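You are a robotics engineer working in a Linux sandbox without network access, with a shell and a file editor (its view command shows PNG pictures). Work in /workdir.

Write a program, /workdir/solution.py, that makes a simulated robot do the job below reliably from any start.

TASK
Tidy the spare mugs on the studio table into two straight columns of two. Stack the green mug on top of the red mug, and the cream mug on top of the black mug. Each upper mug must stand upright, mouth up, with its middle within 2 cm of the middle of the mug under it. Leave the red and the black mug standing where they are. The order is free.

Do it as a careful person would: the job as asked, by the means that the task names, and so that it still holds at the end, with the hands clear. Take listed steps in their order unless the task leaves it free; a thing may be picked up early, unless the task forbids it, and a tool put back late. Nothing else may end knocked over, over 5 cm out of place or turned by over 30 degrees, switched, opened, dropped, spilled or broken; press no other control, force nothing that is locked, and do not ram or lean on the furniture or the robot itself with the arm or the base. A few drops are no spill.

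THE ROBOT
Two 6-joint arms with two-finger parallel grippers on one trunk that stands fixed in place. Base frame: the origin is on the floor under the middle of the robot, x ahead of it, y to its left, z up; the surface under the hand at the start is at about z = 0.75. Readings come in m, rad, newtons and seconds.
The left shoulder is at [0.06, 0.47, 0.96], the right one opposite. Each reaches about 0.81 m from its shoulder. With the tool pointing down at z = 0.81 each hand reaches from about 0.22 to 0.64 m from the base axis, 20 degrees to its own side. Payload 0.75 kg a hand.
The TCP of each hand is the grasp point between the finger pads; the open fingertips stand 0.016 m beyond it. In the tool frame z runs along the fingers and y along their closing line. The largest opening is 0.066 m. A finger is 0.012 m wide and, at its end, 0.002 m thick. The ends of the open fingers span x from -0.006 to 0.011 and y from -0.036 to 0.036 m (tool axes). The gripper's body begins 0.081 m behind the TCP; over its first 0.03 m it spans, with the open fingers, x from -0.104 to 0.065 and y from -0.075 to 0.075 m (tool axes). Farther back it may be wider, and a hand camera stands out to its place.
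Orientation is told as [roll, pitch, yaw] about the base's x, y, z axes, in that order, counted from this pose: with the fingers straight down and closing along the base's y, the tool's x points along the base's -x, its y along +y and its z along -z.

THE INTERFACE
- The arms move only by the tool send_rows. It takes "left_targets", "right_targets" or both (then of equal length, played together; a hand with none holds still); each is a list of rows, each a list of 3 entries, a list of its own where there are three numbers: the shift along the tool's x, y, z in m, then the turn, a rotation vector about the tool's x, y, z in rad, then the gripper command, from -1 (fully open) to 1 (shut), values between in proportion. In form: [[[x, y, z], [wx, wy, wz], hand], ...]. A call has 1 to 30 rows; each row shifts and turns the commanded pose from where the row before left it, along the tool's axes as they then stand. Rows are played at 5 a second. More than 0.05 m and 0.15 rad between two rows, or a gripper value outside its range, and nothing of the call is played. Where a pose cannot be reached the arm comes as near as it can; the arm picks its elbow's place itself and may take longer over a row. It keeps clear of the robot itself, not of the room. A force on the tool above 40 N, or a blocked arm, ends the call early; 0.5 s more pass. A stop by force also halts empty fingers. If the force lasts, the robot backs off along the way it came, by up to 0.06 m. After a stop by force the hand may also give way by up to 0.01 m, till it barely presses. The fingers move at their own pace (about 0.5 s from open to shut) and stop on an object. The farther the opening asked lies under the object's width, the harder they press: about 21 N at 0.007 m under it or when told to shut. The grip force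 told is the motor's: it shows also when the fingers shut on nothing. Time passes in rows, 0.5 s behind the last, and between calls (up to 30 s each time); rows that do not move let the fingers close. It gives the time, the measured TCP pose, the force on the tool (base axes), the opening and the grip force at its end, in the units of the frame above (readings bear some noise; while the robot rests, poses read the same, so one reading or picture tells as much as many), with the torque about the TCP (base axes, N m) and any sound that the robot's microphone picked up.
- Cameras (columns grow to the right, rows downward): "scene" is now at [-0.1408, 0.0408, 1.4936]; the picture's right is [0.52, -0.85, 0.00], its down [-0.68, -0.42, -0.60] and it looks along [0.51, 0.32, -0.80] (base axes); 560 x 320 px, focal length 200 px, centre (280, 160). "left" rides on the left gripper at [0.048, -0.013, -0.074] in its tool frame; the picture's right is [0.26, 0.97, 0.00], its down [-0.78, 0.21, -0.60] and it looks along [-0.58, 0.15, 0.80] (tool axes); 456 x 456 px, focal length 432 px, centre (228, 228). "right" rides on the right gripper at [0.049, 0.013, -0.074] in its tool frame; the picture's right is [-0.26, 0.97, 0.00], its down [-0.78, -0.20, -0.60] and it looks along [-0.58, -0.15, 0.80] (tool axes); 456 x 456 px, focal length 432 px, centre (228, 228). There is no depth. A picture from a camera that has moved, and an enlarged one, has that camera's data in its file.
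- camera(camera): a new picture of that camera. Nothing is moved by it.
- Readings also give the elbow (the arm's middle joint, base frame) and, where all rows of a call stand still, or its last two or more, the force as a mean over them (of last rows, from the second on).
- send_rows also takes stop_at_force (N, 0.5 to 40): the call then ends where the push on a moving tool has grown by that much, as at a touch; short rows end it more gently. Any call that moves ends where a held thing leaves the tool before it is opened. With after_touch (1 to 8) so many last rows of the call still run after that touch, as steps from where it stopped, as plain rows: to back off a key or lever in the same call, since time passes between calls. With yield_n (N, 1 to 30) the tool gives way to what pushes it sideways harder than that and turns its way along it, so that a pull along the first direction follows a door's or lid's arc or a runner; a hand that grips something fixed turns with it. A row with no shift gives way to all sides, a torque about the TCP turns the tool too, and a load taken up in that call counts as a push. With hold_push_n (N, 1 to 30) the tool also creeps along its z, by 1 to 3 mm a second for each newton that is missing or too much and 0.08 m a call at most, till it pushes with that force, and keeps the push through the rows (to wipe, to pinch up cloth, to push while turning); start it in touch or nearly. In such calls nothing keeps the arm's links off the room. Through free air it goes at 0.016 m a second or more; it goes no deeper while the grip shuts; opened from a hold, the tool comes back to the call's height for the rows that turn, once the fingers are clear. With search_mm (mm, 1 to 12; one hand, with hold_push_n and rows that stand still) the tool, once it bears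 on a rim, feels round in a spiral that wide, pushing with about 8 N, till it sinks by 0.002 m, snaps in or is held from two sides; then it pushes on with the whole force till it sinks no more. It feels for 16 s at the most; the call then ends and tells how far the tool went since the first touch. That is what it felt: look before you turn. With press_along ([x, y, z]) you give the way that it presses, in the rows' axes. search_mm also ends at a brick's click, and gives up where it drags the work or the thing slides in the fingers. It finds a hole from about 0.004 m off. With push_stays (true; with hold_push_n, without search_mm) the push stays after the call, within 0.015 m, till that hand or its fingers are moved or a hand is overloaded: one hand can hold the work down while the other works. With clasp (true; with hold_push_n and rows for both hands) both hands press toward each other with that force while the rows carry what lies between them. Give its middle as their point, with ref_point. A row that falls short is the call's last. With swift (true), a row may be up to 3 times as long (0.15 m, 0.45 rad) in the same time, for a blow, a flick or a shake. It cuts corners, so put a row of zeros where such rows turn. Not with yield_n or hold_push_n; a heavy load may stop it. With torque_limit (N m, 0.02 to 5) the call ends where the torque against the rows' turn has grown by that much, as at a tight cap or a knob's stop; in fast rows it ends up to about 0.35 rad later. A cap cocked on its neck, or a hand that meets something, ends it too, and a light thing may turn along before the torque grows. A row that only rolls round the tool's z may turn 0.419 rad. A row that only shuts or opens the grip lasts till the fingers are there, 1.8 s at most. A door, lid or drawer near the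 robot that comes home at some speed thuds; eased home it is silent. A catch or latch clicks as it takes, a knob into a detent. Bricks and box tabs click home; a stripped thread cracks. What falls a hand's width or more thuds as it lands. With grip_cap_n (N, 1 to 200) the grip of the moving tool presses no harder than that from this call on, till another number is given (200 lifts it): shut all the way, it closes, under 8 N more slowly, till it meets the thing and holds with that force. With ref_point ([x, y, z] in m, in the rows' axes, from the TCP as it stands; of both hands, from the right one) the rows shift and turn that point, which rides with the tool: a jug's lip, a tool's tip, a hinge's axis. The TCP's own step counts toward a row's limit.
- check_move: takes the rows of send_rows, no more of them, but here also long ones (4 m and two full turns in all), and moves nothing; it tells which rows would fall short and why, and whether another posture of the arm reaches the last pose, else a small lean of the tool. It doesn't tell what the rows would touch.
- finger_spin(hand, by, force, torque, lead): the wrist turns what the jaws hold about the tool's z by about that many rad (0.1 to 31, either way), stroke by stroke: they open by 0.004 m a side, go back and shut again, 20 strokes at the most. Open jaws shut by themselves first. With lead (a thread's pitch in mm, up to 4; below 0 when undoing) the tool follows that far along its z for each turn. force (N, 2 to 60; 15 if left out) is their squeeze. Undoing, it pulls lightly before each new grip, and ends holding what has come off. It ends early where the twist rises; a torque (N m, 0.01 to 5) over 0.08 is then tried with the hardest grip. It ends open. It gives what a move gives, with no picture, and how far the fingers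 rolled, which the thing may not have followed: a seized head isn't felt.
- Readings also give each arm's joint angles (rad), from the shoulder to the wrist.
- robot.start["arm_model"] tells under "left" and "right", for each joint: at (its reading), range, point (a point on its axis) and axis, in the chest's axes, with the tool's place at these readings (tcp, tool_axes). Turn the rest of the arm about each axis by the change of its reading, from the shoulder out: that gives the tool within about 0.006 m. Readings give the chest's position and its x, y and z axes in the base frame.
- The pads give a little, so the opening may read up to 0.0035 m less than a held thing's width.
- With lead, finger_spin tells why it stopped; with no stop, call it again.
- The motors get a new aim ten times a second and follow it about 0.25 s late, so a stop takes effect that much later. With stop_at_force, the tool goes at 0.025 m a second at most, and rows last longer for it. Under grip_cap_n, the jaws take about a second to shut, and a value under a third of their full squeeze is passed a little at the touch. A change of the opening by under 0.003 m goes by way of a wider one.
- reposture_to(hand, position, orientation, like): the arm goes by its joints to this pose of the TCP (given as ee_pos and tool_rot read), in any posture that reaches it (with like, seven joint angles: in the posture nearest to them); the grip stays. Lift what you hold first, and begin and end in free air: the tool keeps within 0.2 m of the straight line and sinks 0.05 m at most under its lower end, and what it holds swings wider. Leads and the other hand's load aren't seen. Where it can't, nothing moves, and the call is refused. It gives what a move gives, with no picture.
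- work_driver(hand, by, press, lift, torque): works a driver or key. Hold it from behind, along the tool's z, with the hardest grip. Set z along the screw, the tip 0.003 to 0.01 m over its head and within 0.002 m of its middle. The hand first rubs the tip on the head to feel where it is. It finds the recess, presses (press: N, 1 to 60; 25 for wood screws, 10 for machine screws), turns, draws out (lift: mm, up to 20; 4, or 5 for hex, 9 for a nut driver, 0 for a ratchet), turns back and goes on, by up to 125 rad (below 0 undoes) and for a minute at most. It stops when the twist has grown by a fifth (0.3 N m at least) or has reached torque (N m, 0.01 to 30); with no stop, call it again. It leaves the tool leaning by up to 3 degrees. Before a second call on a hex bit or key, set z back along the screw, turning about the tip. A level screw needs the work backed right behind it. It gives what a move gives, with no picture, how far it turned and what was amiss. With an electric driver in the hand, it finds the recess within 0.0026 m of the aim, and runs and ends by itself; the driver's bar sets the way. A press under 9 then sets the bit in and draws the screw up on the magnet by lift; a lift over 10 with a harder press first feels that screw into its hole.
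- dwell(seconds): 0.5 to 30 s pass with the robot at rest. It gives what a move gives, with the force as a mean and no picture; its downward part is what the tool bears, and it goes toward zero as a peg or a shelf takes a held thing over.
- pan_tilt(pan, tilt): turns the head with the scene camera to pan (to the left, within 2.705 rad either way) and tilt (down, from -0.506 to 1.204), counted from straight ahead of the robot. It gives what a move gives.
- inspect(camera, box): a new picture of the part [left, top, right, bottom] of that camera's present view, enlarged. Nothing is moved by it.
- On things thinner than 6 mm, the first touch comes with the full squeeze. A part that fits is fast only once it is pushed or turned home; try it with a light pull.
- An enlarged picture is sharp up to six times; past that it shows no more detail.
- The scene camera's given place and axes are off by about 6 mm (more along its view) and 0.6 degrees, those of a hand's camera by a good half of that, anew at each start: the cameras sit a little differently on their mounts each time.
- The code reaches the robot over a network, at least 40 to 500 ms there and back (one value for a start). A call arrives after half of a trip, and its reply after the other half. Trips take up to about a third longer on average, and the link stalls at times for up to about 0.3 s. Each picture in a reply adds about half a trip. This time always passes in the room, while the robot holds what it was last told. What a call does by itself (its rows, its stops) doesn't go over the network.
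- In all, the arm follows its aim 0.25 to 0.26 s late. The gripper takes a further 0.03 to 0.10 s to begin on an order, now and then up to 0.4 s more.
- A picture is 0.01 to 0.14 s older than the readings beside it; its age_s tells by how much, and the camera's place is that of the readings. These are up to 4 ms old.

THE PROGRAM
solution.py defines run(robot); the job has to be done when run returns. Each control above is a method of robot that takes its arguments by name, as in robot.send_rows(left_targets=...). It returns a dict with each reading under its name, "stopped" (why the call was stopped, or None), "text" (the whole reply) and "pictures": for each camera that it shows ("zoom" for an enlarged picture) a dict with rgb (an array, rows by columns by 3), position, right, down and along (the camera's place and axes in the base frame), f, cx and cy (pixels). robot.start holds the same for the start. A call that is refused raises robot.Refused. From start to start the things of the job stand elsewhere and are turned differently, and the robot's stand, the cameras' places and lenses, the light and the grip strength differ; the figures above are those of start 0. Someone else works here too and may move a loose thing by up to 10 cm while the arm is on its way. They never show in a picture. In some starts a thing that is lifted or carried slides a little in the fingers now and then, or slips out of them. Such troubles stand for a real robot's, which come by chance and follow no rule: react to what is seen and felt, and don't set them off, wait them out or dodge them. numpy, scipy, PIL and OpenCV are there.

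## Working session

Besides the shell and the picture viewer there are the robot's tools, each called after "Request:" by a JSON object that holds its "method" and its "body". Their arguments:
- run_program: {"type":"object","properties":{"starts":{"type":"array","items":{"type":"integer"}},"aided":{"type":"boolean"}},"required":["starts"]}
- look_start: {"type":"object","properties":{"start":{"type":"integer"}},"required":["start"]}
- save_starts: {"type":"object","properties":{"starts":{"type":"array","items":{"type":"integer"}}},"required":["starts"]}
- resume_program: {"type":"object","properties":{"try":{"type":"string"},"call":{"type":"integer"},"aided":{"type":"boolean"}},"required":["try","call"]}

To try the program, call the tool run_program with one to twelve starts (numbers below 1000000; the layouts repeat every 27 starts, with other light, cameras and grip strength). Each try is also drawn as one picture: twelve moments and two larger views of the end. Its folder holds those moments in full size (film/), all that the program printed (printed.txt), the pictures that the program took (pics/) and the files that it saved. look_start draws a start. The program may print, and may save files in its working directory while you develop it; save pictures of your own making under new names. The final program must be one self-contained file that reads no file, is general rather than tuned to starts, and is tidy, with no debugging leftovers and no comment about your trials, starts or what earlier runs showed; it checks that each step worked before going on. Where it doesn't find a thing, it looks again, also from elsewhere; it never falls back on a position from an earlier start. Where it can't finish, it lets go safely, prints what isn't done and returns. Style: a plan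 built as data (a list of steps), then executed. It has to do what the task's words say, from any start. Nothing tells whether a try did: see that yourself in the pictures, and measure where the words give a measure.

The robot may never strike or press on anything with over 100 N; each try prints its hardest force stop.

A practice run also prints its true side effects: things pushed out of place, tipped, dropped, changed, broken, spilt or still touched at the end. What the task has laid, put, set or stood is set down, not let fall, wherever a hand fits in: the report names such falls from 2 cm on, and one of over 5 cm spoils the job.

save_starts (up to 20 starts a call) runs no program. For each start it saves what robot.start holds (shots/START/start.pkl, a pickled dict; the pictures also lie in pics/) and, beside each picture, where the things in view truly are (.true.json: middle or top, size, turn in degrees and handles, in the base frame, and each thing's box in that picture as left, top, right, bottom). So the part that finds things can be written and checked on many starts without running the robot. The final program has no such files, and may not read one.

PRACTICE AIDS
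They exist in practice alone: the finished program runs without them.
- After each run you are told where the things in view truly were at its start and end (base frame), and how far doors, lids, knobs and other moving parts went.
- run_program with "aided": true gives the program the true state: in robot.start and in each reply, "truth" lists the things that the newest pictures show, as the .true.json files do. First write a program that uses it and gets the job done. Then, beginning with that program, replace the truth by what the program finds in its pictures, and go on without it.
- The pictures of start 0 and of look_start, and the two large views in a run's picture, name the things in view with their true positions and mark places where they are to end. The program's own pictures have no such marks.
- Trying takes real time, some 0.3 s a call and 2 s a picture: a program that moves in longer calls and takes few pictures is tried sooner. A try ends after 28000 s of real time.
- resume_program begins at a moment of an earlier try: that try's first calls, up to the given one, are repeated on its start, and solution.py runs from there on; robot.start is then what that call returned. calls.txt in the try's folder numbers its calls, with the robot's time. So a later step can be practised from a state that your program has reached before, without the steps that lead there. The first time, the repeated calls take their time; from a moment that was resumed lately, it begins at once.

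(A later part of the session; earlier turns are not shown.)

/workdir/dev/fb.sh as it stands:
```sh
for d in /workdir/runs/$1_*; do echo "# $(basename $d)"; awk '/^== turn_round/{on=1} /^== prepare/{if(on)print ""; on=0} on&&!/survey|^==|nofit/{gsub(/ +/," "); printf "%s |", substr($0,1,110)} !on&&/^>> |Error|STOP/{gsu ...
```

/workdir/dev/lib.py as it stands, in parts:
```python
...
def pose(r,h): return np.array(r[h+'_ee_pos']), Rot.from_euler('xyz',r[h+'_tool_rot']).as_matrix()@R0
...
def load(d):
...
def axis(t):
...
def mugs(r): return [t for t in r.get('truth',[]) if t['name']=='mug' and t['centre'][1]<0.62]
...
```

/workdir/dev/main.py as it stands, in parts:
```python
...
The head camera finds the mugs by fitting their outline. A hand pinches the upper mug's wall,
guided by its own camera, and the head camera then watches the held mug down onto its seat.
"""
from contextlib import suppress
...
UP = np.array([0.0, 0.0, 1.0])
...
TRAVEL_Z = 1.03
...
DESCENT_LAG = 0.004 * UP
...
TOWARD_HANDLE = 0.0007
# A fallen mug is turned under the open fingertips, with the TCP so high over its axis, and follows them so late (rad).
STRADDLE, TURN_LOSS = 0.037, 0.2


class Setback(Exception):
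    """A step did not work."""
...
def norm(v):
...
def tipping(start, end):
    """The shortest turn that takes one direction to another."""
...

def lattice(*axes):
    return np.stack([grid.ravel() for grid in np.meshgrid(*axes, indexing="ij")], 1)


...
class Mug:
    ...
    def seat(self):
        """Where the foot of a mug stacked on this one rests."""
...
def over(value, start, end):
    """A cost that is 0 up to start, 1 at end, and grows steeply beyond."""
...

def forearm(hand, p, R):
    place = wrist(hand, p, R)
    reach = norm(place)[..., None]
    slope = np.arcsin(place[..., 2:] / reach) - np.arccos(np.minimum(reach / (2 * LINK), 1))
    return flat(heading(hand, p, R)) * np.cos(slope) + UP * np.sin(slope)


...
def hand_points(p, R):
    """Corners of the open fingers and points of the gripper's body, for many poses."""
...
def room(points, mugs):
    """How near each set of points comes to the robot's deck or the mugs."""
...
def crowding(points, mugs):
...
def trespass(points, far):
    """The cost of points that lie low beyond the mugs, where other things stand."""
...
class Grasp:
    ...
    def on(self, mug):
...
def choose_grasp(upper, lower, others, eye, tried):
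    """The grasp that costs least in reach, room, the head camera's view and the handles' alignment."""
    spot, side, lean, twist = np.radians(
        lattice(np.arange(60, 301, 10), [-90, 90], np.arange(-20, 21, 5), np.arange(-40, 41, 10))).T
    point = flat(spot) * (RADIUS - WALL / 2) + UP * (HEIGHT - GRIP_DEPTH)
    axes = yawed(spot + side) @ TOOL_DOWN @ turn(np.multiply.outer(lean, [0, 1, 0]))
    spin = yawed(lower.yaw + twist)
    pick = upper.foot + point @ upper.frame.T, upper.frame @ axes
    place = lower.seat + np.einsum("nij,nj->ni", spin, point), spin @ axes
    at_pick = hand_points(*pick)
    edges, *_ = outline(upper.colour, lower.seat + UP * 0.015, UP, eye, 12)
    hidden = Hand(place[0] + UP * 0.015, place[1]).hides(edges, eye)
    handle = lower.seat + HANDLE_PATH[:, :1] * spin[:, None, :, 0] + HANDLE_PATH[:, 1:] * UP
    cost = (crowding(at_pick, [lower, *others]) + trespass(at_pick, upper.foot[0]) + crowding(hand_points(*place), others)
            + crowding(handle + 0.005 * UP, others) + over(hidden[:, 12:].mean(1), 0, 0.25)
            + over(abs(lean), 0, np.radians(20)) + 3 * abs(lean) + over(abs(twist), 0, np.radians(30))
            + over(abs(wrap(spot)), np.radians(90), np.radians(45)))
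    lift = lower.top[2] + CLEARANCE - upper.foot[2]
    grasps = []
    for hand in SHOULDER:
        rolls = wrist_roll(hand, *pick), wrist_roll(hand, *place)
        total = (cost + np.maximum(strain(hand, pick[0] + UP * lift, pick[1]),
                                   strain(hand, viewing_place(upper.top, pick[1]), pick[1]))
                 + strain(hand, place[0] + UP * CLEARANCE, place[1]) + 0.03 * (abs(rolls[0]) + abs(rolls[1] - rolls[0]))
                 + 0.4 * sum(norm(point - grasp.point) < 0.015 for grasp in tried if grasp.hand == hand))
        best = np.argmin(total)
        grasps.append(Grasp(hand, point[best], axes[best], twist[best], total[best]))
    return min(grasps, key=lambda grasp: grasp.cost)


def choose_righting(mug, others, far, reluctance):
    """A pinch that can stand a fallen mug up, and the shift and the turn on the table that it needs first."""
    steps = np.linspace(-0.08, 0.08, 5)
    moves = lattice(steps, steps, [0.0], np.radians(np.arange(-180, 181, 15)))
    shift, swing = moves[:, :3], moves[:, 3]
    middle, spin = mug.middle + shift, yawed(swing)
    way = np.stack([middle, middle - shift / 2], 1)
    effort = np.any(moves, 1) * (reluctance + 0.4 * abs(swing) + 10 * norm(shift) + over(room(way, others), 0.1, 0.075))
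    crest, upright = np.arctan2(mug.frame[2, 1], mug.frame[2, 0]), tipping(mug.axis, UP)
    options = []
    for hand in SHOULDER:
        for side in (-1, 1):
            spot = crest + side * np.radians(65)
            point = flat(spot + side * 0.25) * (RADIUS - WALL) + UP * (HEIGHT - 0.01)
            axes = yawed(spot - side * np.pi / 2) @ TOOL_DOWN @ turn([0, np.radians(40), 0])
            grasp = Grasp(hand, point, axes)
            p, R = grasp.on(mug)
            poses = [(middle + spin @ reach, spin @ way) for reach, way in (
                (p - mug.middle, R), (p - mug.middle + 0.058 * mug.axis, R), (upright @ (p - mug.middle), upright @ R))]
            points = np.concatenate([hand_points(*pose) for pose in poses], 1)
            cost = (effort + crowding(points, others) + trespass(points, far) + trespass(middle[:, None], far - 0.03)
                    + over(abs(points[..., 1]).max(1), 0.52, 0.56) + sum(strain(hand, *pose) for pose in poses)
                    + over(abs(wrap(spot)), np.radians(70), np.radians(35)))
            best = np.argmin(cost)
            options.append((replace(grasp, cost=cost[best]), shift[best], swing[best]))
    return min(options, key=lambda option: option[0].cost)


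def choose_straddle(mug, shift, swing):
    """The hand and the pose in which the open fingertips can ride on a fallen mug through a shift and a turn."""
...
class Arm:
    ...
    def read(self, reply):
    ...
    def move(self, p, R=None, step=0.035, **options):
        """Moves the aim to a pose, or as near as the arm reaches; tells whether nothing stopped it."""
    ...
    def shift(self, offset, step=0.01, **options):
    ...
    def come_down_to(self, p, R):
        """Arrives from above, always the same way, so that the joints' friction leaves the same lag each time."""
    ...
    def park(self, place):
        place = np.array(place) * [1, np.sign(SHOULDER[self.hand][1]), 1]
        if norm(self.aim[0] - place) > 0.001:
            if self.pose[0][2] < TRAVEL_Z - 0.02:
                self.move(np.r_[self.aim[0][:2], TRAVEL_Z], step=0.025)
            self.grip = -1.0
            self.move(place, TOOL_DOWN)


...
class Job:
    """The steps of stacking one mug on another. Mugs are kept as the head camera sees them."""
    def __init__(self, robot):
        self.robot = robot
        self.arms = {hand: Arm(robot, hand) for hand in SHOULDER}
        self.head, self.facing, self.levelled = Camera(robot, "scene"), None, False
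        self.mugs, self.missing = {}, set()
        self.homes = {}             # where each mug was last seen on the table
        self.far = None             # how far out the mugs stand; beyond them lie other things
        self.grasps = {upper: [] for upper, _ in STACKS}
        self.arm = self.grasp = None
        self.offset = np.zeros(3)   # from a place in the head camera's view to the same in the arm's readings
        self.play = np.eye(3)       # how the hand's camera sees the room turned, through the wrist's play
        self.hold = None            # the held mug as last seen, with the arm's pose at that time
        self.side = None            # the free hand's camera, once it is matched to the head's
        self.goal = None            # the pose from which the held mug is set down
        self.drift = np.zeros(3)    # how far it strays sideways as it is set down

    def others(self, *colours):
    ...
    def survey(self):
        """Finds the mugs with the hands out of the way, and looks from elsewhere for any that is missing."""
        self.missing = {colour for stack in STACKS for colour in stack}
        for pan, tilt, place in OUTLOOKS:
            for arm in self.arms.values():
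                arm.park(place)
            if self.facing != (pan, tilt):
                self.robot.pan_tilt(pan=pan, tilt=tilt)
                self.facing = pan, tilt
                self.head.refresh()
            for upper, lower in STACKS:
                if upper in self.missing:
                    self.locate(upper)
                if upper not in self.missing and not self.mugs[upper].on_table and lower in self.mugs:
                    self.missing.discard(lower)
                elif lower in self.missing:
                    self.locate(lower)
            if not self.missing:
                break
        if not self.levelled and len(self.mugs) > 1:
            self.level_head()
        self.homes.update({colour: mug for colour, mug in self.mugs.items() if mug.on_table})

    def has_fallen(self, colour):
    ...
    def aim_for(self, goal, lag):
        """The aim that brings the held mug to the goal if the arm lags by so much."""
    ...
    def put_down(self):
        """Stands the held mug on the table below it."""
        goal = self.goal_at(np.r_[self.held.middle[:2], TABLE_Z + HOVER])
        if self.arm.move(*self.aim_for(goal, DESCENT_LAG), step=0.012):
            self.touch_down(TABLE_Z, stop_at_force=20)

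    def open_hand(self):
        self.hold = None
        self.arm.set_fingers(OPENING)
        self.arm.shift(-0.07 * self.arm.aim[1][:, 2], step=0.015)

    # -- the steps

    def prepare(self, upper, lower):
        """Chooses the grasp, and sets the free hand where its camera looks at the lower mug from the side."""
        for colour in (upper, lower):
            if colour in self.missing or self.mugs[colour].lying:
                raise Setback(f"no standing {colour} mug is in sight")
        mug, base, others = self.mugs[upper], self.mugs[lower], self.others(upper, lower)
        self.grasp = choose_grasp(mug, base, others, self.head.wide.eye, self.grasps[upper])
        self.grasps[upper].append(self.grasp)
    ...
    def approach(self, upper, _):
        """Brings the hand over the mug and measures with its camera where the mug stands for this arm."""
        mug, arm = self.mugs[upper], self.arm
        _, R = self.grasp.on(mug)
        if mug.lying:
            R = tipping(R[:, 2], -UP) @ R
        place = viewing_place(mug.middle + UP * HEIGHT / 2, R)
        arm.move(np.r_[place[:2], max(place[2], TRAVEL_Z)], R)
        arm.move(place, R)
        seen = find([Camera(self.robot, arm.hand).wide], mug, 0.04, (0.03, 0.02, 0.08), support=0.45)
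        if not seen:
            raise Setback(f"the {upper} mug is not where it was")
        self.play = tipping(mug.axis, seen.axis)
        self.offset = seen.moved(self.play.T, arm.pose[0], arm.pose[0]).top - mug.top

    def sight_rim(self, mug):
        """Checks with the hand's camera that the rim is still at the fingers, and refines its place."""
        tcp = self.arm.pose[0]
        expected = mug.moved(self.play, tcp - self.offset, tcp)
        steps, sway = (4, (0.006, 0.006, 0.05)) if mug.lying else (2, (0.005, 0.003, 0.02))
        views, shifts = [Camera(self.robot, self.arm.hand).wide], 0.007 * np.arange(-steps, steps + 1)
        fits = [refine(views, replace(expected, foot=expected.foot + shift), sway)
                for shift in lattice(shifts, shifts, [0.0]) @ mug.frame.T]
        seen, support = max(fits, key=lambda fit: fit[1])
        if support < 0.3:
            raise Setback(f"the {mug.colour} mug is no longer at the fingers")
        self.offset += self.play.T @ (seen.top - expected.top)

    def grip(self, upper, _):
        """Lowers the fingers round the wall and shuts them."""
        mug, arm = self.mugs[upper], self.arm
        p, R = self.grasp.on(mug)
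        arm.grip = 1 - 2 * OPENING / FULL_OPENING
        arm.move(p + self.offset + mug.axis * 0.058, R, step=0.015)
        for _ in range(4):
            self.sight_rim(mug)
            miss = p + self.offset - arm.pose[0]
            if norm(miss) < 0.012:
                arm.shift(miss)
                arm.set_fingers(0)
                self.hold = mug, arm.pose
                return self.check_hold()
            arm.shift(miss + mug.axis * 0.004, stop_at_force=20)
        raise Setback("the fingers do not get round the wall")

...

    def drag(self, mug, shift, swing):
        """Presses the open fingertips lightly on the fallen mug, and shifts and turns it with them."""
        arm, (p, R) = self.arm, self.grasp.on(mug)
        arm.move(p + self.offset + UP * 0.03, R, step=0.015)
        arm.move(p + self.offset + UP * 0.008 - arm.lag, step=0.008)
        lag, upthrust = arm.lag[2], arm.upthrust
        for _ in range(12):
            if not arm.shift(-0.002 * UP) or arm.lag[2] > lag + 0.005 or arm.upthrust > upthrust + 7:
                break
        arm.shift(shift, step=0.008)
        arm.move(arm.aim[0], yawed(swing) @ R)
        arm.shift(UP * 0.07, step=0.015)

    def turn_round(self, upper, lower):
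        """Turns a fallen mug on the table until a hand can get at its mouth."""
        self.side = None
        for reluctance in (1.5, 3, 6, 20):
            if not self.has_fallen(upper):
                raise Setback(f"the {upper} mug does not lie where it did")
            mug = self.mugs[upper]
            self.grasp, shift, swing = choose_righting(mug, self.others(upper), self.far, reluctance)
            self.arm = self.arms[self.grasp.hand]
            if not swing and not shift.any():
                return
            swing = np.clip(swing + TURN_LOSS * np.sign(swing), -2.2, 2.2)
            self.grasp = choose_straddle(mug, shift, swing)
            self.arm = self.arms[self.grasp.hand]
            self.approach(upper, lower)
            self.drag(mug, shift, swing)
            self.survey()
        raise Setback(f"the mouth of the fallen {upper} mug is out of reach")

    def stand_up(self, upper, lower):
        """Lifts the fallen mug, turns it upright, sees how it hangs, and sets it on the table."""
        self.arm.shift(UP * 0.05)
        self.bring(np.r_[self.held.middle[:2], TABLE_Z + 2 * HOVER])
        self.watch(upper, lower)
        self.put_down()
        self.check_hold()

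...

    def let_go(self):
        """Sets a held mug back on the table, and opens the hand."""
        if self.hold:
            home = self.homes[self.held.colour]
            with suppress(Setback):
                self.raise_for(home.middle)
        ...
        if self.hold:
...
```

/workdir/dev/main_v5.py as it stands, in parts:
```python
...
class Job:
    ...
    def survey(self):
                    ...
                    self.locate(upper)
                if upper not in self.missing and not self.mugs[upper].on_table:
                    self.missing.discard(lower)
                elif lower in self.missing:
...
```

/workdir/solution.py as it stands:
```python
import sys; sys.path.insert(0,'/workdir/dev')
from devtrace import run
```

Request:
{"method": "resume_program", "body": {"try": "015_start34", "call": 108, "aided": true}}

```text
start 34: the program crashed; ended at 143 s after 29 calls; force stops 0; side effects: mug tipped; mug is still touched; picture: runs/028_start34/film.png
truly, at the start (base frame, m): mug middle [0.417, 0.252, 0.797], turned -90.0 degrees; mug middle [0.28, 0.187, 0.797], turned 164.0 degrees; mug middle [0.289, -0.219, 0.797], turned -90.0 degrees; mug middle [0.439, 0.027, 0.797], turned -15.0 degrees; guest boom swivel middle [0.554, 0.271, 0.847], turned to -0.0 degrees (shut 0.0, open 40.0); host boom swivel middle [0.564, -0.087, 0.847], turned to -0.0 degrees (shut 0.0, open 40.0); sticky notes middle [0.58, 0.385, 0.755], turned -84.0 degrees; highlighter middle [0.552, 0.519, 0.758], turned 8.0 degrees; index card middle [0.58, 0.1, 0.75], its own corners [[0.539, 0.161, 0.75], [0.545, 0.035, 0.75], [0.621, 0.039, 0.75], [0.615, 0.165, 0.75]], 100% lying open; marker pen middle [0.61, 0.51, 0.758], turned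 -5.0 degrees; guest boom arm middle [0.81, 0.316, 0.948], turned to -0.0 degrees (shut 0.0, open 45.0); highlighter cap middle [0.546, 0.566, 0.759], turned 8.0 degrees; binder clip middle [0.56, -0.19, 0.758], turned -70.0 degrees
truly, at the end (base frame, m): mug middle [0.279, 0.187, 0.889], turned 164.0 degrees; mug middle [0.28, 0.187, 0.797], turned 164.0 degrees; mug middle [0.224, -0.102, 0.803], turned -147.0 degrees; mug middle [0.439, 0.027, 0.797], turned -15.0 degrees; host fader middle [0.39, -0.585, 0.788], slid to 0.06 (shut 0.0, open 0.06); guest fader middle [0.39, -0.535, 0.788], slid to 0.06 (shut 0.0, open 0.06); host mute button middle [0.422, -0.585, 0.783], slid to -0.0 (shut 0.0, open 0.002); guest mute button middle [0.422, -0.535, 0.783], slid to -0.0 (shut 0.0, open 0.002); jingle button middle [0.422, -0.635, 0.783], slid to -0.0 (shut 0.0, open 0.002); host gain knob middle [0.463, -0.585, 0.789], turned to 135.0 degrees (shut 0.0, open 270.0); guest gain knob middle [0.463, -0.535, 0.789], turned to 135.0 degrees (shut 0.0, open 270.0); record button middle [0.333, -0.685, 0.783], slid to -0.0 (shut 0.0, open 0.002); headphone volume knob middle [0.4, -0.7, 0.789], turned to 135.0 degrees (shut 0.0, open 270.0); memory card middle [0.455, -0.7, 0.796], turned -90.0 degrees; dial middle [0.43, 0.73, 0.798], turned to 0.0 degrees (shut 0.0, open 355.0); stop button middle [0.333, -0.72, 0.783], slid to -0.0 (shut 0.0, open 0.002)
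truly, parts that move: guest boom swivel turns from 0 (shut) to 40 (open) degrees: -0 at the start, -0 to -0 on the way, -0 at the end; host boom swivel turns from 0 (shut) to 40 (open) degrees: -0 at the start, -0 to -0 on the way, -0 at the end; guest boom arm turns from 0 (shut) to 45 (open) degrees: -0 at the start, -0 to -0 on the way, -0 at the end; dial turns from 0 (shut) to 355 (open) degrees: 0 at the start, 0 to 0 on the way, 0 at the end; music fader slides from 0 (shut) to 60 (open) mm: 0 at the start, 0 to 0 on the way, 0 at the end; headphone volume knob turns from 0 (shut) to 270 (open) degrees: 135 at the start, 135 to 135 on the way, 135 at the end; guest fader slides from 0 (shut) to 60 (open) mm: 60 at the start, 60 to 60 on the way, 60 at the end; guest mute button slides from 0 (shut) to 2 (open) mm: -0 at the start, -0 to -0 on the way, -0 at the end
Traceback (most recent call last):
  File "/workdir/dev/devtrace.py", line 86, in run
    try: main.run(rb)
         ~~~~~~~~^^^^
  File "/workdir/dev/main.py", line 1059, in run
    job.survey()
    ~~~~~~~~~~^^
  File "/workdir/dev/devtrace.py", line 59, in g
    finally: show(s,r,*a)
             ~~~~^^^^^^^^
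  File "/workdir/dev/devtrace.py", line 84, in ssurvey
    else: m=s.mugs[u]; P('   survey',u,mm(m.foot-s.mugs[l].seat),'tilt %.1f'%m.tilt,'yaws %.0f %.0f'%(np.degrees(wrap(m.yaw)),np.degrees(wrap(s.mugs[l].yaw))),tr.rel(u,l),*([tr.T[u]['yaw'],tr.T[l]['yaw']] if tr.T else []))
                                                 ~~~~~~^^^
KeyError: 'red'
```

```bash
cd /workdir && (sh dev/fb.sh 027; sh dev/fb.sh 028) | tr '|' '\n' | cut -c1-150 | head -70
```

```text
# 027_start108
>> Setback: no standing green mug is in sight. 
 lies [0.339 0.255 0.79 ] dir 123 handle [-0.1 -0.1 1. ] -> left cost 2.7 [0. 0.04] -45 
 lies [0.344 0.298 0.789] dir 69 handle [ 0. -0. 1.] -> left cost 1.3 [0. 0.] 0 
 offset [ 10.4 3.7 -2.2] skew [-0. -0.] 
 confirm 0.80 [ -4.7 4.1 -3.0] 
 confirm 0.96 [ -4.0 -2.4 1.0] 
 confirm 0.95 [ 0.1 -0.4 0.3] 
 w 0.0106 T mid[ 32.8 210.8 -105.5] tilt 90 
 see foot [ 27.0 231.3 -51.6] ax [ 3.6 -10. ] q0.99 mid [ 29.9 223.0 -52.4] T mid[ 29.9 223.9 -53.5] tilt 11 l 
 w 0.0069 T mid[ 25.9 228.9 -90.5] tilt 2 
 w 0.0400 T mid[ 24.9 229.9 -91.5] tilt 0 

>> green on red: done 
>> cream on black: done 

# 028_start34
KeyError: 'red' 
```

```bash
cd /workdir/dev && python3 - <<'EOF'
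s=open('main.py').read()
a='''                if upper not in self.missing and not self.mugs[upper].on_table:
'''
b='''                if upper not in self.missing and not self.mugs[upper].on_table and lower in self.mugs:
'''
assert s.count(a)==1; open('main.py','w').write(s.replace(a,b))
EOF
cat > resume.py <<'EOF'
"""Dev: goes on from a moment of a logged run, with what its first survey found."""
import sys; sys.path.insert(0,'/workdir/dev')
import numpy as np, main, devtrace, lib
from main import *
class Replay:
    def __init__(s,name):
        L=[e for e in lib.load('/workdir/runs/'+name) if e[0]!='note']; s.start=L[0][2]; s.L=iter(L[1:])
    def __getattr__(s,k):
        def f(**kw):
            e=next(s.L); assert e[0]==k,(e[0],k); return e[2]
        return f
def first(name):
    old=Job(Replay(name)); old.survey(); return old
def run(robot):
    old=first(open('/workdir/dev/which.txt').read().strip())
    def patch():
        f=Job.__init__
        def g(job,rb):
            f(job,rb); job.head.spin,job.head.shift,job.levelled,job.far=old.head.spin,old.head.shift,True,old.far
            job.mugs,job.homes=old.mugs,old.homes
        Job.__init__=g
    devtrace.run(robot,patch)
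EOF
python3 -c "
import resume; j=resume.first('015_start34'); print({c:m.foot.round(3) for c,m in j.mugs.items()},j.far)"; echo 015_start34 > which.txt; printf "import sys; sys.path.insert(0,'/workdir/dev')\nfrom resume import run\n" > ../solution.py
```

```text
{'green': array([0.417, 0.26 , 0.75 ]), 'red': array([0.295, 0.175, 0.75 ]), 'cream': array([ 0.28 , -0.208,  0.75 ]), 'black': array([0.417, 0.022, 0.75 ])} 0.4123628927609827
```

Request:
{"method": "resume_program", "body": {"try": "015_start34", "call": 108, "aided": true}}

```text
start 34: the program ran to its end; ended at 505 s after 245 calls; force stops 0; side effects: mug tipped; picture: runs/029_start34/film.png
truly, at the start (base frame, m): mug middle [0.417, 0.252, 0.797], turned -90.0 degrees; mug middle [0.28, 0.187, 0.797], turned 164.0 degrees; mug middle [0.289, -0.219, 0.797], turned -90.0 degrees; mug middle [0.439, 0.027, 0.797], turned -15.0 degrees; guest boom swivel middle [0.554, 0.271, 0.847], turned to -0.0 degrees (shut 0.0, open 40.0); host boom swivel middle [0.564, -0.087, 0.847], turned to -0.0 degrees (shut 0.0, open 40.0); sticky notes middle [0.58, 0.385, 0.755], turned -84.0 degrees; highlighter middle [0.552, 0.519, 0.758], turned 8.0 degrees; index card middle [0.58, 0.1, 0.75], its own corners [[0.539, 0.161, 0.75], [0.545, 0.035, 0.75], [0.621, 0.039, 0.75], [0.615, 0.165, 0.75]], 100% lying open; marker pen middle [0.61, 0.51, 0.758], turned -5.0 degrees; guest boom arm middle [0.81, 0.316, 0.948], turned to -0.0 degrees (shut 0.0, open 45.0); highlighter cap middle [0.546, 0.566, 0.759], turned 8.0 degrees; binder clip middle [0.56, -0.19, 0.758], turned -70.0 degrees
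truly, at the end (base frame, m): mug middle [0.279, 0.187, 0.889], turned 164.0 degrees; mug middle [0.28, 0.187, 0.797], turned 164.0 degrees; mug middle [0.329, -0.247, 0.781], turned 175.0 degrees; mug middle [0.439, 0.027, 0.797], turned -15.0 degrees; guest fader middle [0.39, -0.535, 0.788], slid to 0.06 (shut 0.0, open 0.06); guest mute button middle [0.422, -0.535, 0.783], slid to -0.0 (shut 0.0, open 0.002); host fader middle [0.39, -0.585, 0.788], slid to 0.06 (shut 0.0, open 0.06); guest gain knob middle [0.463, -0.535, 0.789], turned to 135.0 degrees (shut 0.0, open 270.0); host mute button middle [0.422, -0.585, 0.783], slid to -0.0 (shut 0.0, open 0.002); music fader middle [0.33, -0.635, 0.788], slid to 0.0 (shut 0.0, open 0.06); host gain knob middle [0.463, -0.585, 0.789], turned to 135.0 degrees (shut 0.0, open 270.0); jingle button middle [0.422, -0.635, 0.783], slid to -0.0 (shut 0.0, open 0.002); guest boom swivel middle [0.554, 0.271, 0.847], turned to -0.0 degrees (shut 0.0, open 40.0); highlighter middle [0.552, 0.519, 0.758], turned 8.0 degrees; headphone volume knob middle [0.4, -0.7, 0.789], turned to 135.0 degrees (shut 0.0, open 270.0); memory card middle [0.541, -0.397, 0.751], turned -78.0 degrees
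truly, parts that move: guest boom swivel turns from 0 (shut) to 40 (open) degrees: -0 at the start, -0 to -0 on the way, -0 at the end; host boom swivel turns from 0 (shut) to 40 (open) degrees: -0 at the start, -0 to -0 on the way, -0 at the end; guest boom arm turns from 0 (shut) to 45 (open) degrees: -0 at the start, -0 to -0 on the way, -0 at the end; host fader slides from 0 (shut) to 60 (open) mm: 60 at the start, 60 to 60 on the way, 60 at the end; guest fader slides from 0 (shut) to 60 (open) mm: 60 at the start, 60 to 60 on the way, 60 at the end; host mute button slides from 0 (shut) to 2 (open) mm: -0 at the start, -0 to -0 on the way, -0 at the end; guest mute button slides from 0 (shut) to 2 (open) mm: -0 at the start, -0 to -0 on the way, -0 at the end; host gain knob turns from 0 (shut) to 270 (open) degrees: 135 at the start, 135 to 135 on the way, 135 at the end
Setback: the fingers do not get round the wall.
Setback: the fingers do not get round the wall.
Setback: the fingers do not get round the wall.
Setback: the fingers do not get round the wall.
Setback: the fingers do not get round the wall.
Setback: the fingers do not get round the wall.
Setback: the fingers do not get round the wall.
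Setback: the fingers do not get round the wall.
green on red: done
cream on black: NOT done
```

```bash
cd /workdir && sh dev/fb.sh 029 | tr '|' '\n' | cut -c1-150 | head -70
```

```text
# 029_start34
 lies [ 0.223 -0.101 0.79 ] dir 121 handle [-0.5 -0.3 0.8] -> right cost 5.3 [ 0.08 -0.04] 165 
 lies [ 0.341 -0.176 0.79 ] dir -115 handle [-0.8 0.4 0.5] -> right cost 4.9 [ 0. -0.08] -150 
 lies [ 0.337 -0.258 0.789] dir 136 handle [-0.6 -0.7 -0.4] -> right cost 6.8 [0. 0.] -45 
 lies [ 0.332 -0.255 0.791] dir 85 handle [-0.9 0.1 -0.5] -> right cost 0.9 [0. 0.] 0 
 offset [ 14.0 11.8 -0.4] skew [-0.1 -1.8] 
 confirm 0.75 [ -2.6 -2.3 -5.5] 
 STOP stopped in row 4 (right hand): the force on the tool changed by as much as was asked; the commanded pose 
 confirm 0.45 [ 0.6 4.9 2.2] 
 STOP stopped in row 3 (right hand): the force on the tool changed by as much as was asked; the commanded pose 
 confirm 0.43 [ 0.3 0.8 -0.2] 
 STOP stopped in row 3 (right hand): the force on the tool changed by as much as was asked; the commanded pose 
 confirm 0.36 [ -0.0 0.3 -0.0] 
 STOP stopped in row 3 (right hand): the force on the tool changed by as much as was asked; the commanded pose 
>> Setback: the fingers do not get round the wall. 
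 STOP None reach 
 STOP None reach 
 lies [ 0.332 -0.254 0.791] dir 85 handle [-0.9 0.1 -0.5] -> right cost 0.9 [0. 0.] 0 
 offset [ 13.5 11.2 -0.1] skew [-0.2 -2. ] 
 confirm 0.81 [ -0.6 -0.6 -5.8] 
 STOP stopped in row 4 (right hand): the force on the tool changed by as much as was asked; the commanded pose 
 confirm 0.79 [ -0.8 -0.9 -0.5] 
 STOP stopped in row 3 (right hand): the force on the tool changed by as much as was asked; the commanded pose 
 confirm 0.76 [ -0.4 -0.8 0.3] 
 STOP stopped in row 3 (right hand): the force on the tool changed by as much as was asked; the commanded pose 
 confirm 0.72 [ -0.2 0.7 -0.2] 
 STOP stopped in row 3 (right hand): the force on the tool changed by as much as was asked; the commanded pose 
>> Setback: the fingers do not get round the wall. 
 STOP None reach 
 STOP None reach 
 lies [ 0.332 -0.254 0.791] dir 85 handle [-0.9 0.1 -0.5] -> right cost 1.0 [0. 0.] 0 
 offset [ 13.7 10.6 -0.5] skew [-0.2 -2.1] 
 confirm 0.81 [ -1.3 -0.8 -5.7] 
 STOP stopped in row 4 (right hand): the force on the tool changed by as much as was asked; the commanded pose 
 confirm 0.79 [ -0.4 -0.7 -0.2] 
 STOP stopped in row 3 (right hand): the force on the tool changed by as much as was asked; the commanded pose 
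 confirm 0.75 [ -0.3 0.1 0.1] 
 STOP stopped in row 3 (right hand): the force on the tool changed by as much as was asked; the commanded pose 
 confirm 0.69 [ 0.2 -0.0 0.3] 
 STOP stopped in row 3 (right hand): the force on the tool changed by as much as was asked; the commanded pose 
>> Setback: the fingers do not get round the wall. 
 STOP None reach 
 STOP None reach 
 lies [ 0.332 -0.254 0.792] dir 85 handle [-0.9 0.1 -0.5] -> right cost 1.0 [0. 0.] 0 
 offset [ 14.4 10.7 -0.6] skew [-0.2 -2.1] 
 confirm 0.81 [ -1.6 -1.0 -5.8] 
 STOP stopped in row 4 (right hand): the force on the tool changed by as much as was asked; the commanded pose 
 confirm 0.80 [ -0.6 -0.3 -0.2] 
 STOP stopped in row 2 (right hand): the force on the tool changed by as much as was asked; the commanded pose 
 confirm 0.78 [ 0.0 -0.3 0.5] 
 STOP stopped in row 3 (right hand): the force on the tool changed by as much as was asked; the commanded pose 
 confirm 0.78 [ -0.1 -0.0 -0.7] 
 STOP stopped in row 3 (right hand): the force on the tool changed by as much as was asked; the commanded pose 
>> Setback: the fingers do not get round the wall. 
 STOP None reach 
 STOP None reach 
 lies [ 0.332 -0.254 0.792] dir 85 handle [-0.9 0.1 -0.5] -> right cost 1.0 [0. 0.] 0 
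 offset [ 13.7 11.2 -0.7] skew [-0.2 -1.8] 
 confirm 0.83 [ -0.9 -1.8 -6.3] 
 STOP stopped in row 4 (right hand): the force on the tool changed by as much as was asked; the commanded pose 
 confirm 0.76 [ -0.4 -0.0 0.4] 
 STOP stopped in row 3 (right hand): the force on the tool changed by as much as was asked; the commanded pose 
 confirm 0.73 [ -0.5 0.3 -0.3] 
 STOP stopped in row 3 (right hand): the force on the tool changed by as much as was asked; the commanded pose 
 confirm 0.73 [ -0.0 -0.7 -0.1] 
 STOP stopped in row 3 (right hand): the force on the tool changed by as much as was asked; the commanded pose 
>> Setback: the fingers do not get round the wall. 
 STOP None reach 
 STOP None reach 
 lies [ 0.332 -0.254 0.792] dir 85 handle [-0.9 0.1 -0.5] -> right cost 1.0 [0. 0.] 0 
```

```bash
cd /workdir/dev && python3 calls.py 029_start34 approach cream 2 | cut -c1-170; python3 - <<'EOF'
import lib,numpy as np
from PIL import Image
L=lib.load('/workdir/runs/029_start34')
ims=[]; n=0
for i,(k,kw,r) in enumerate(L):
    if k=='send_rows' and 'out of reach' in r['text'] and n<2:
        t=r['text']; j=t.index('out of reach'); print(t[j:j+200].split('right_ee')[0]); n+=1
    if k=='send_rows' and r['stopped'] and len(ims)<3:
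        for k2,kw2,r2 in L[i-1:i+2]:
            if k2=='camera': ims.append(r2['pictures']['right']['rgb'])
Image.fromarray(np.concatenate(ims[:2],1)).save('/workdir/view/a.png')
EOF
```

```text
== ('approach', 'cream', 'black')
r 17 cmd [ 149  145  -32] did [   2  220  -27] at [ 327 -220 1029] reach 0.455 F [-10 -10  -6] j [0.03 1.64 1.48] w65.9 
r  6 cmd [   1   -0  -92] did [   4    5  -88] at [ 331 -216  941] reach 0.413 F [3 2 7] j [0.11 1.84 1.19] w65.9 
== ('grip', 'cream', 'black')
r 14 cmd [ -38    1 -145] did [ -10   65 -146] at [ 321 -150  795] reach 0.571 F [-15 -23   4] j [1.12 0.88 2.06] w40.1 
r  9 cmd [  -8  -50   -1] did [  -3   -7   -9] at [ 317 -158  786] reach 0.567 F [ -5 -10   1] j [1.12 0.92 2.04] w40.1 stopped in row 4 (
r  7 cmd [  -4  -38    8] did [  -2   -3   -3] at [ 316 -161  783] reach 0.564 F [-11 -15   2] j [1.12 0.94 2.03] w40.1 stopped in row 3 (
r  7 cmd [  -3  -34   11] did [  -1   -3   -0] at [ 315 -163  783] reach 0.563 F [-11 -17   2] j [1.11 0.96 2.02] w40.1 stopped in row 3 (
r  7 cmd [  -2  -31   12] did [  -2   -4   -4] at [ 313 -167  779] reach 0.560 F [-11 -15   2] j [1.11 0.98 2.01] w40.1 stopped in row 3 (
r  1 cmd [   0    0    0] did [   0    0    0] at [ 313 -167  779] reach 0.561 F [-10 -15   2] j [1.11 0.98 2.01] w40.1 
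r  7 cmd [   8   29   40] did [   8   27   41] at [ 321 -140  820] reach 0.582 F [-18 -29   4] j [1.14 0.76 2.18] w40.1 
r 12 cmd [ -11  -17  211] did [  -5   -7   16] at [ 316 -147  835] reach 0.575 F [16 24 -8] j [1.08 0.84 2.19] w40.1 
r 25 cmd [ 237 -226   55] did [   0 -294  232] at [ 316 -441 1067] reach 0.399 F [-9  0 -9] j [-0.34  1.9   1.57] w65.8 
out of reach, approached as far as the arm can: row 7 (row 7: joint 5 at its end (1 is at the shoulder); short by 0.006 m and 0.0 rad)
right joints allow a turn about the tool's z of: [0.524, -5.411]

out of reach, approached as far as the arm can: row 3 (row 3: joint 5 at its end (1 is at the shoulder); short by 0.011 m and 0.0 rad)
right joints allow a turn about the tool's z of: [0.524, -5.411]
```

View /workdir/view/a.png

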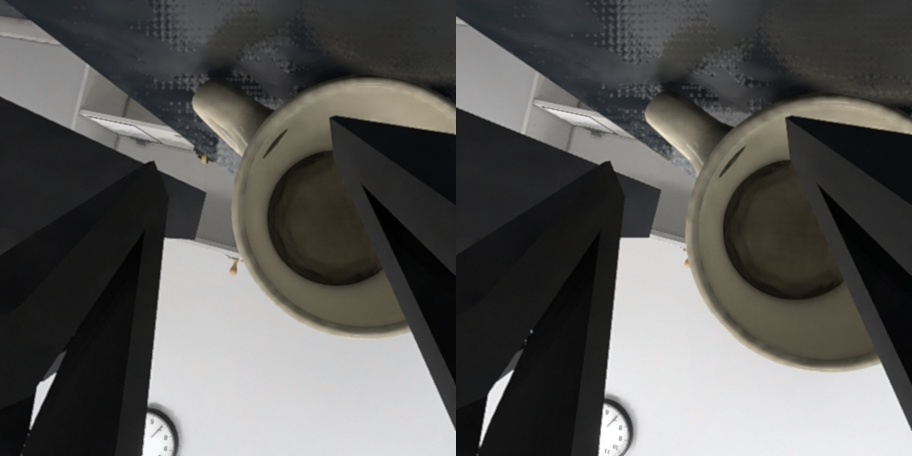

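```bash
cd /workdir/dev && python3 - <<'EOF'
s=open('main.py').read()
def rep(a,b):
    global s
    assert s.count(a)==1,(s.count(a),a); s=s.replace(a,b)
rep('''def lattice(*axes):''','''def plumb(R):
    """The tool's axes, tipped so that the fingers point straight down."""
    return tipping(R[:, 2], -UP) @ R


def lattice(*axes):''')
rep('''            if self.pose[0][2] < TRAVEL_Z - 0.02:
                self.move(np.r_[self.aim[0][:2], TRAVEL_Z], step=0.025)
''','''            for R in (self.aim[1], plumb(self.aim[1])):
                if self.pose[0][2] < TRAVEL_Z - 0.02:
                    self.move(np.r_[self.aim[0][:2], TRAVEL_Z], R, step=0.025)
''')
rep("            R = tipping(R[:, 2], -UP) @ R\n        place","            R = plumb(R)\n        place")
rep('''        p, R = self.grasp.on(mug)
        arm.grip = 1''','''        p, R = self.grasp.on(mug)
        guard = {} if mug.lying else {"stop_at_force": 20}
        arm.grip = 1''')
rep("arm.shift(miss + mug.axis * 0.004, stop_at_force=20)","arm.shift(miss + mug.axis * 0.004, **guard)")
old=s[s.index('    def turn_round('):s.index('    def stand_up(')]
new='''    def turn_round(self, upper, lower):
        """Turns a fallen mug on the table until a hand can get at its mouth, and in another way than last time."""
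        self.side = None
        for reluctance in (1.5, 3, 6, 20):
            if not self.has_fallen(upper):
                raise Setback(f"the {upper} mug does not lie where it did")
            mug = self.mugs[upper]
            tried = any(norm(mug.top - mouth) < 0.01 for mouth in self.mouths_tried)
            self.grasp, shift, swing = choose_righting(mug, self.others(upper), self.far, -20 if tried else reluctance)
            self.arm = self.arms[self.grasp.hand]
            if not swing and not shift.any():
                return self.mouths_tried.append(mug.top)
            swing = np.clip(swing + TURN_LOSS * np.sign(swing), -2.2, 2.2)
            self.grasp = choose_straddle(mug, shift, swing)
            self.arm = self.arms[self.grasp.hand]
            self.approach(upper, lower)
            self.drag(mug, shift, swing)
            self.survey()
        raise Setback(f"the mouth of the fallen {upper} mug is out of reach")

'''
new=new.replace("                return self.mouths_tried.append(mug.top)\n","                self.mouths_tried.append(mug.top)\n                return\n")
s=s.replace(old,new)
rep('''        self.arm = self.grasp = None
''','''        self.mouths_tried = []      # where a hand has reached for the mouth of a fallen mug
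        self.arm = self.grasp = None
''')
open('main.py','w').write(s)
EOF
awk 'length>120{print FILENAME": "FNR": "length}' main.py
```

```text
main.py: 535: 122
```

Request:
{"method": "resume_program", "body": {"try": "015_start34", "call": 108, "aided": true}}

```text
start 34: the program ran to its end; ended at 550 s after 290 calls; force stops 0; side effects: none; picture: runs/030_start34/film.png
truly, at the start (base frame, m): mug middle [0.417, 0.252, 0.797], turned -90.0 degrees; mug middle [0.28, 0.187, 0.797], turned 164.0 degrees; mug middle [0.289, -0.219, 0.797], turned -90.0 degrees; mug middle [0.439, 0.027, 0.797], turned -15.0 degrees; guest boom swivel middle [0.554, 0.271, 0.847], turned to -0.0 degrees (shut 0.0, open 40.0); host boom swivel middle [0.564, -0.087, 0.847], turned to -0.0 degrees (shut 0.0, open 40.0); sticky notes middle [0.58, 0.385, 0.755], turned -84.0 degrees; highlighter middle [0.552, 0.519, 0.758], turned 8.0 degrees; index card middle [0.58, 0.1, 0.75], its own corners [[0.539, 0.161, 0.75], [0.545, 0.035, 0.75], [0.621, 0.039, 0.75], [0.615, 0.165, 0.75]], 100% lying open; marker pen middle [0.61, 0.51, 0.758], turned -5.0 degrees; guest boom arm middle [0.81, 0.316, 0.948], turned to -0.0 degrees (shut 0.0, open 45.0); highlighter cap middle [0.546, 0.566, 0.759], turned 8.0 degrees; binder clip middle [0.56, -0.19, 0.758], turned -70.0 degrees
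truly, at the end (base frame, m): mug middle [0.279, 0.187, 0.889], turned 164.0 degrees; mug middle [0.28, 0.187, 0.797], turned 164.0 degrees; mug middle [0.437, 0.023, 0.889], turned -28.0 degrees; mug middle [0.439, 0.027, 0.797], turned -15.0 degrees; guest fader middle [0.39, -0.535, 0.788], slid to 0.06 (shut 0.0, open 0.06); guest mute button middle [0.422, -0.535, 0.783], slid to -0.0 (shut 0.0, open 0.002); host fader middle [0.39, -0.585, 0.788], slid to 0.06 (shut 0.0, open 0.06); guest gain knob middle [0.463, -0.535, 0.789], turned to 135.0 degrees (shut 0.0, open 270.0); host mute button middle [0.422, -0.585, 0.783], slid to -0.0 (shut 0.0, open 0.002); music fader middle [0.33, -0.635, 0.788], slid to 0.0 (shut 0.0, open 0.06); host gain knob middle [0.463, -0.585, 0.789], turned to 135.0 degrees (shut 0.0, open 270.0); jingle button middle [0.422, -0.635, 0.783], slid to -0.0 (shut 0.0, open 0.002); guest boom swivel middle [0.554, 0.271, 0.847], turned to -0.0 degrees (shut 0.0, open 40.0); highlighter middle [0.552, 0.519, 0.758], turned 8.0 degrees; headphone volume knob middle [0.4, -0.7, 0.789], turned to 135.0 degrees (shut 0.0, open 270.0); memory card middle [0.541, -0.397, 0.751], turned -78.0 degrees
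truly, parts that move: guest boom swivel turns from 0 (shut) to 40 (open) degrees: -0 at the start, -0 to -0 on the way, -0 at the end; host boom swivel turns from 0 (shut) to 40 (open) degrees: -0 at the start, -0 to -0 on the way, -0 at the end; guest boom arm turns from 0 (shut) to 45 (open) degrees: -0 at the start, -0 to -0 on the way, -0 at the end; host fader slides from 0 (shut) to 60 (open) mm: 60 at the start, 60 to 60 on the way, 60 at the end; guest fader slides from 0 (shut) to 60 (open) mm: 60 at the start, 60 to 60 on the way, 60 at the end; host mute button slides from 0 (shut) to 2 (open) mm: -0 at the start, -0 to -0 on the way, -0 at the end; guest mute button slides from 0 (shut) to 2 (open) mm: -0 at the start, -0 to -0 on the way, -0 at the end; host gain knob turns from 0 (shut) to 270 (open) degrees: 135 at the start, 135 to 135 on the way, 135 at the end
Setback: the mouth of the fallen cream mug is out of reach.
Setback: the fingers do not hold the mug's wall.
Setback: the cream mug is no longer at the fingers.
green on red: done
cream on black: done
```

```bash
cd /workdir && sh dev/fb.sh 030 | tr '|' '\n' | cut -c1-150 | head -40
```

```text
# 030_start34
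 lies [ 0.223 -0.101 0.79 ] dir 121 handle [-0.5 -0.3 0.8] -> right cost 5.3 [ 0.08 -0.04] 165 
 lies [ 0.341 -0.173 0.79 ] dir -114 handle [-0.8 0.4 0.5] -> right cost 5.0 [ 0. -0.08] -150 
 lies [ 0.331 -0.247 0.789] dir 130 handle [-0.7 -0.6 -0.4] -> right cost 7.0 [0. 0.] 150 
 lies [ 0.333 -0.238 0.789] dir -109 handle [-0.8 0.3 0.5] -> right cost 21.6 [ 0. -0.04] -165 
>> Setback: the mouth of the fallen cream mug is out of reach. 
 lies [ 0.322 -0.27 0.789] dir 133 handle [-0.7 -0.6 -0.4] -> right cost 2.2 [0. 0.] -45 
 lies [ 0.315 -0.269 0.791] dir 83 handle [-0.9 0.1 -0.5] -> right cost 0.3 [0. 0.] 0 
 offset [ 13.5 11.7 -0.4] skew [-0.2 -1.5] 
 confirm 0.74 [ -2.4 -1.8 -5.7] 
 confirm 0.34 [ -4.1 0.5 -21.1] 
>> Setback: the fingers do not hold the mug's wall. 
 STOP None reach 
 lies [ 0.311 -0.268 0.791] dir 83 handle [-0.9 0.1 -0.5] -> right cost -19.4 [ 0. -0.04] 0 
 lies [ 0.312 -0.301 0.79 ] dir 85 handle [-0.9 0.1 -0.5] -> right cost 0.3 [0. 0.] 0 
 offset [ 14.4 14.5 0.3] skew [-0. -0.8] 
 confirm 0.80 [ -2.3 -2.4 -6.9] 
 confirm 0.64 [ -2.0 3.9 -0.5] 
 w 0.0097 T mid[ -91.1 -327.8 -105.5] tilt 89 
 see foot [-123.5 -279.5 -58.3] ax [ 5.6 -13.8] q0.83 mid [-118.8 -290.8 -59.9] T mid[-110.0 -292.2 -58.5] til 
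 w 0.0054 T mid[-106.1 -289.8 -74.5] tilt 0 
 w 0.0402 T mid[-105.1 -289.5 -91.5] tilt 0 

>> Setback: the cream mug is no longer at the fingers. 
>> green on red: done 
>> cream on black: done 
```

```bash
cd /workdir/dev && python3 calls.py 030_start34 grip cream 1 | cut -c1-170 | head -8;  python3 calls.py 030_start34 stand_up cream 2 | cut -c1-170; sed -n '/== look_again/,/no longer/p' ../runs/030_start34/out.txt | cut -c1-140; python3 - <<'EOF'
import lib,numpy as np
from PIL import Image
L=lib.load('/workdir/runs/030_start34')
ims=[]; on=0; g=0
for k,kw,r in L:
    if k=='note' and kw[0]!='fit':
        on=kw[0]=='grip'; g+=on
    if on and k=='camera': ims.append((g,r['pictures']['right']['rgb']))
print([g for g,_ in ims])
Image.fromarray(np.concatenate([ims[1][1],[i for g,i in ims if g==3][-1]],1)).save('/workdir/view/a.png')
EOF
```

```text
== ('grip', 'cream', 'black')
r 14 cmd [ -39    2 -145] did [  -7   65 -144] at [ 305 -163  798] reach 0.552 F [-14 -20   5] j [1.03 1.04 1.99] w40.2 
r  9 cmd [  -9  -50   -4] did [ -11  -51  -16] at [ 294 -214  781] reach 0.510 F [12 17 -9] j [0.94 1.33 1.82] w40.2 
r  2 cmd [  -2   -3  -10] did [   2   -2   -3] at [ 296 -216  778] reach 0.509 F [14 15  0] j [0.94 1.35 1.8 ] w40.0 
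r  1 cmd [   0    0    0] did [   1    2    9] at [ 297 -215  787] reach 0.507 F [7 8 9] j [0.91 1.35 1.8 ] w15.0 
r  1 cmd [   0    0    0] did [  -1    2   -2] at [ 296 -213  784] reach 0.507 F [2 2 4] j [0.91 1.35 1.79] w40.7 
r  8 cmd [  25   50   42] did [  24   47   40] at [ 320 -166  824] reach 0.558 F [-15 -20   4] j [1.01 1.   2.05] w40.7 
r 12 cmd [   1    3  205] did [  -5   -3   62] at [ 315 -169  886] reach 0.557 F [-1 -2 -8] j [0.91 1.   2.19] w40.7 
== ('stand_up', 'cream', 'black')
r  9 cmd [  -0   -1   50] did [  -5   -1   43] at [ 290 -244  838] reach 0.473 F [ 10  14 -12] j [0.7  1.55 1.78] w5.4 
r 27 cmd [  -0  -47  -19] did [  -3  -50   36] at [ 287 -295  874] reach 0.280 F [-5  1  0] j [0.07 2.38 1.02] w5.4 
r  8 cmd [  -2   16   -3] did [  -8   14   -9] at [ 279 -281  865] reach 0.283 F [  1  -1 -12] j [0.01 2.37 0.85] w5.4 
r  7 cmd [   0    0  -12] did [   6    3   -1] at [ 285 -278  864] reach 0.283 F [0 0 4] j [0.01 2.37 0.81] w5.4 
== ('release', 'cream', 'black')
r  1 cmd [   0    0    0] did [   0    1   -0] at [ 286 -278  864] reach 0.282 F [1 0 6] j [0.01 2.37 0.81] w40.2 
r  8 cmd [  10  -30   63] did [   3  -31   54] at [ 289 -309  918] reach 0.300 F [ -2   2 -10] j [-0.13  2.3   1.05] w40.2 
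== look_again cream black t=443
      nofit cream [0.41 0.74]
      nofit cream [0.23 0.33]
      nofit cream [0.17 0.34]
   survey green [  -0.6   -0.5    0.5] tilt 0.8 yaws 162 162 T mid[  -1.0    0.0    0.5] tilt 1 164.0 164.0
   survey cream [-112.6 -287.3  -91.5] tilt 0.0 yaws 178 -15 T mid[-105.1 -289.5  -91.5] tilt 0 178.0 -15.0
== prepare cream black t=450
   right cost 5.1 spot -120 lean -20 twist -10
== approach cream black t=457
   offset [   4.3   13.6    1.1] skew [ 0.3 -2.2]
== grip cream black t=462
   confirm 0.20 [   0.0    0.0    0.0]
>> Setback: the cream mug is no longer at the fingers.
[1, 1, 2, 2, 3, 4, 4, 4]
```

View /workdir/view/a.png

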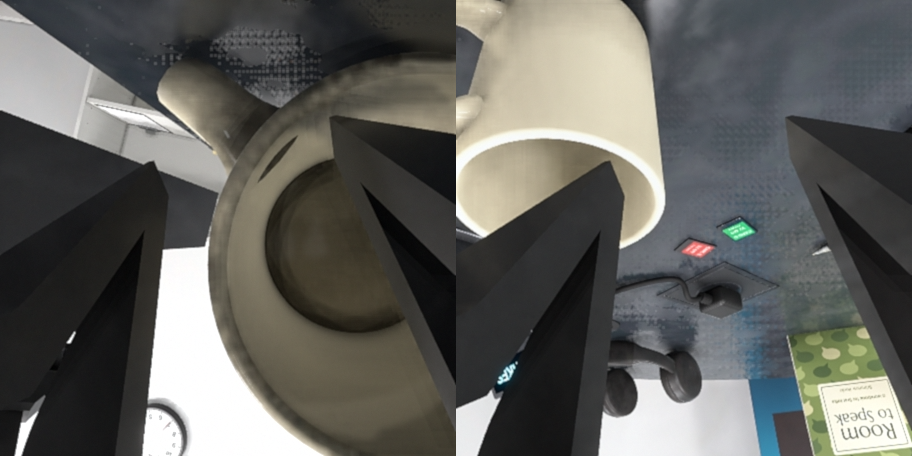

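```bash
cd /workdir/dev && python3 - <<'EOF'
s=open('main.py').read()
def rep(a,b):
    global s
    assert s.count(a)==1,(s.count(a),a); s=s.replace(a,b)
rep("        seen, support = max(fits, key=lambda fit: fit[1])\n","        seen, support = max(fits, key=lambda fit: fit[1] - 5 * norm(fit[0].top - expected.top))\n")
rep("        if self.arm.move(*self.aim_for(goal, DESCENT_LAG), step=0.012):","        if self.arm.come_down_to(*self.aim_for(goal, DESCENT_LAG)):")
old=s[s.index('    way = np.stack([middle, middle - shift / 2], 1)'):s.index('    crest, upright =')]
rep(old,'''    path = np.stack([middle, middle - shift / 2], 1)
    effort = np.any(moves, 1) * (reluctance + 0.4 * abs(swing) + 2.5 * (abs(swing) > LONGEST_SWING) + 10 * norm(shift)
                                 + over(room(path, others), 0.1, 0.075))
''')
rep("swing = np.clip(swing + TURN_LOSS * np.sign(swing), -2.2, 2.2)","swing = np.clip(swing, -LONGEST_SWING, LONGEST_SWING) + TURN_LOSS * np.sign(swing)")
rep('''# A fallen mug is turned under the open fingertips, with the TCP so high over its axis, and follows them so late (rad).
STRADDLE, TURN_LOSS = 0.037, 0.2
''','''# A fallen mug is turned under the open fingertips, with the TCP so high over its axis.
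STRADDLE = 0.037
# How far it is turned in one go, and how late it follows the fingers, in rad.
LONGEST_SWING, TURN_LOSS = 2.0, 0.2
''')
rep('''    cost = (crowding(at_pick, [lower, *others]) + trespass(at_pick, upper.foot[0]) + crowding(hand_points(*place), others)
            + crowding(handle + 0.005 * UP, others) + over(hidden[:, 12:].mean(1), 0, 0.25)
''','''    cost = (crowding(at_pick, [lower, *others]) + trespass(at_pick, upper.foot[0])
            + crowding(hand_points(*place), others) + crowding(handle + 0.005 * UP, others)
            + over(hidden[:, 12:].mean(1), 0, 0.25)
''')
rep('''guided by its own camera, and the head camera then watches the held mug down onto its seat.
''','''guided by its own camera. The head camera and the free hand's camera then watch the held mug
down onto its seat. After a setback the table is surveyed anew, and a fallen mug is stood up first.
''')
rep("    # -- the steps\n","    # -- the steps of stacking\n")
rep("    def drag(self, mug, shift, swing):","    # -- the steps of standing a fallen mug up\n\n    def drag(self, mug, shift, swing):")
rep("    def let_go(self):","    # -- after a setback\n\n    def let_go(self):")
rep('''def forearm(hand, p, R):
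''','''def forearm(hand, p, R):
    """The forearm's direction, with the elbow up."""
''')
open('main.py','w').write(s)
EOF
awk 'length>120{print FILENAME": "FNR": "length}' main.py; python3 plantest.py > /tmp/new2.txt; diff /tmp/new.txt /tmp/new2.txt | wc -l
```

```text
0
```

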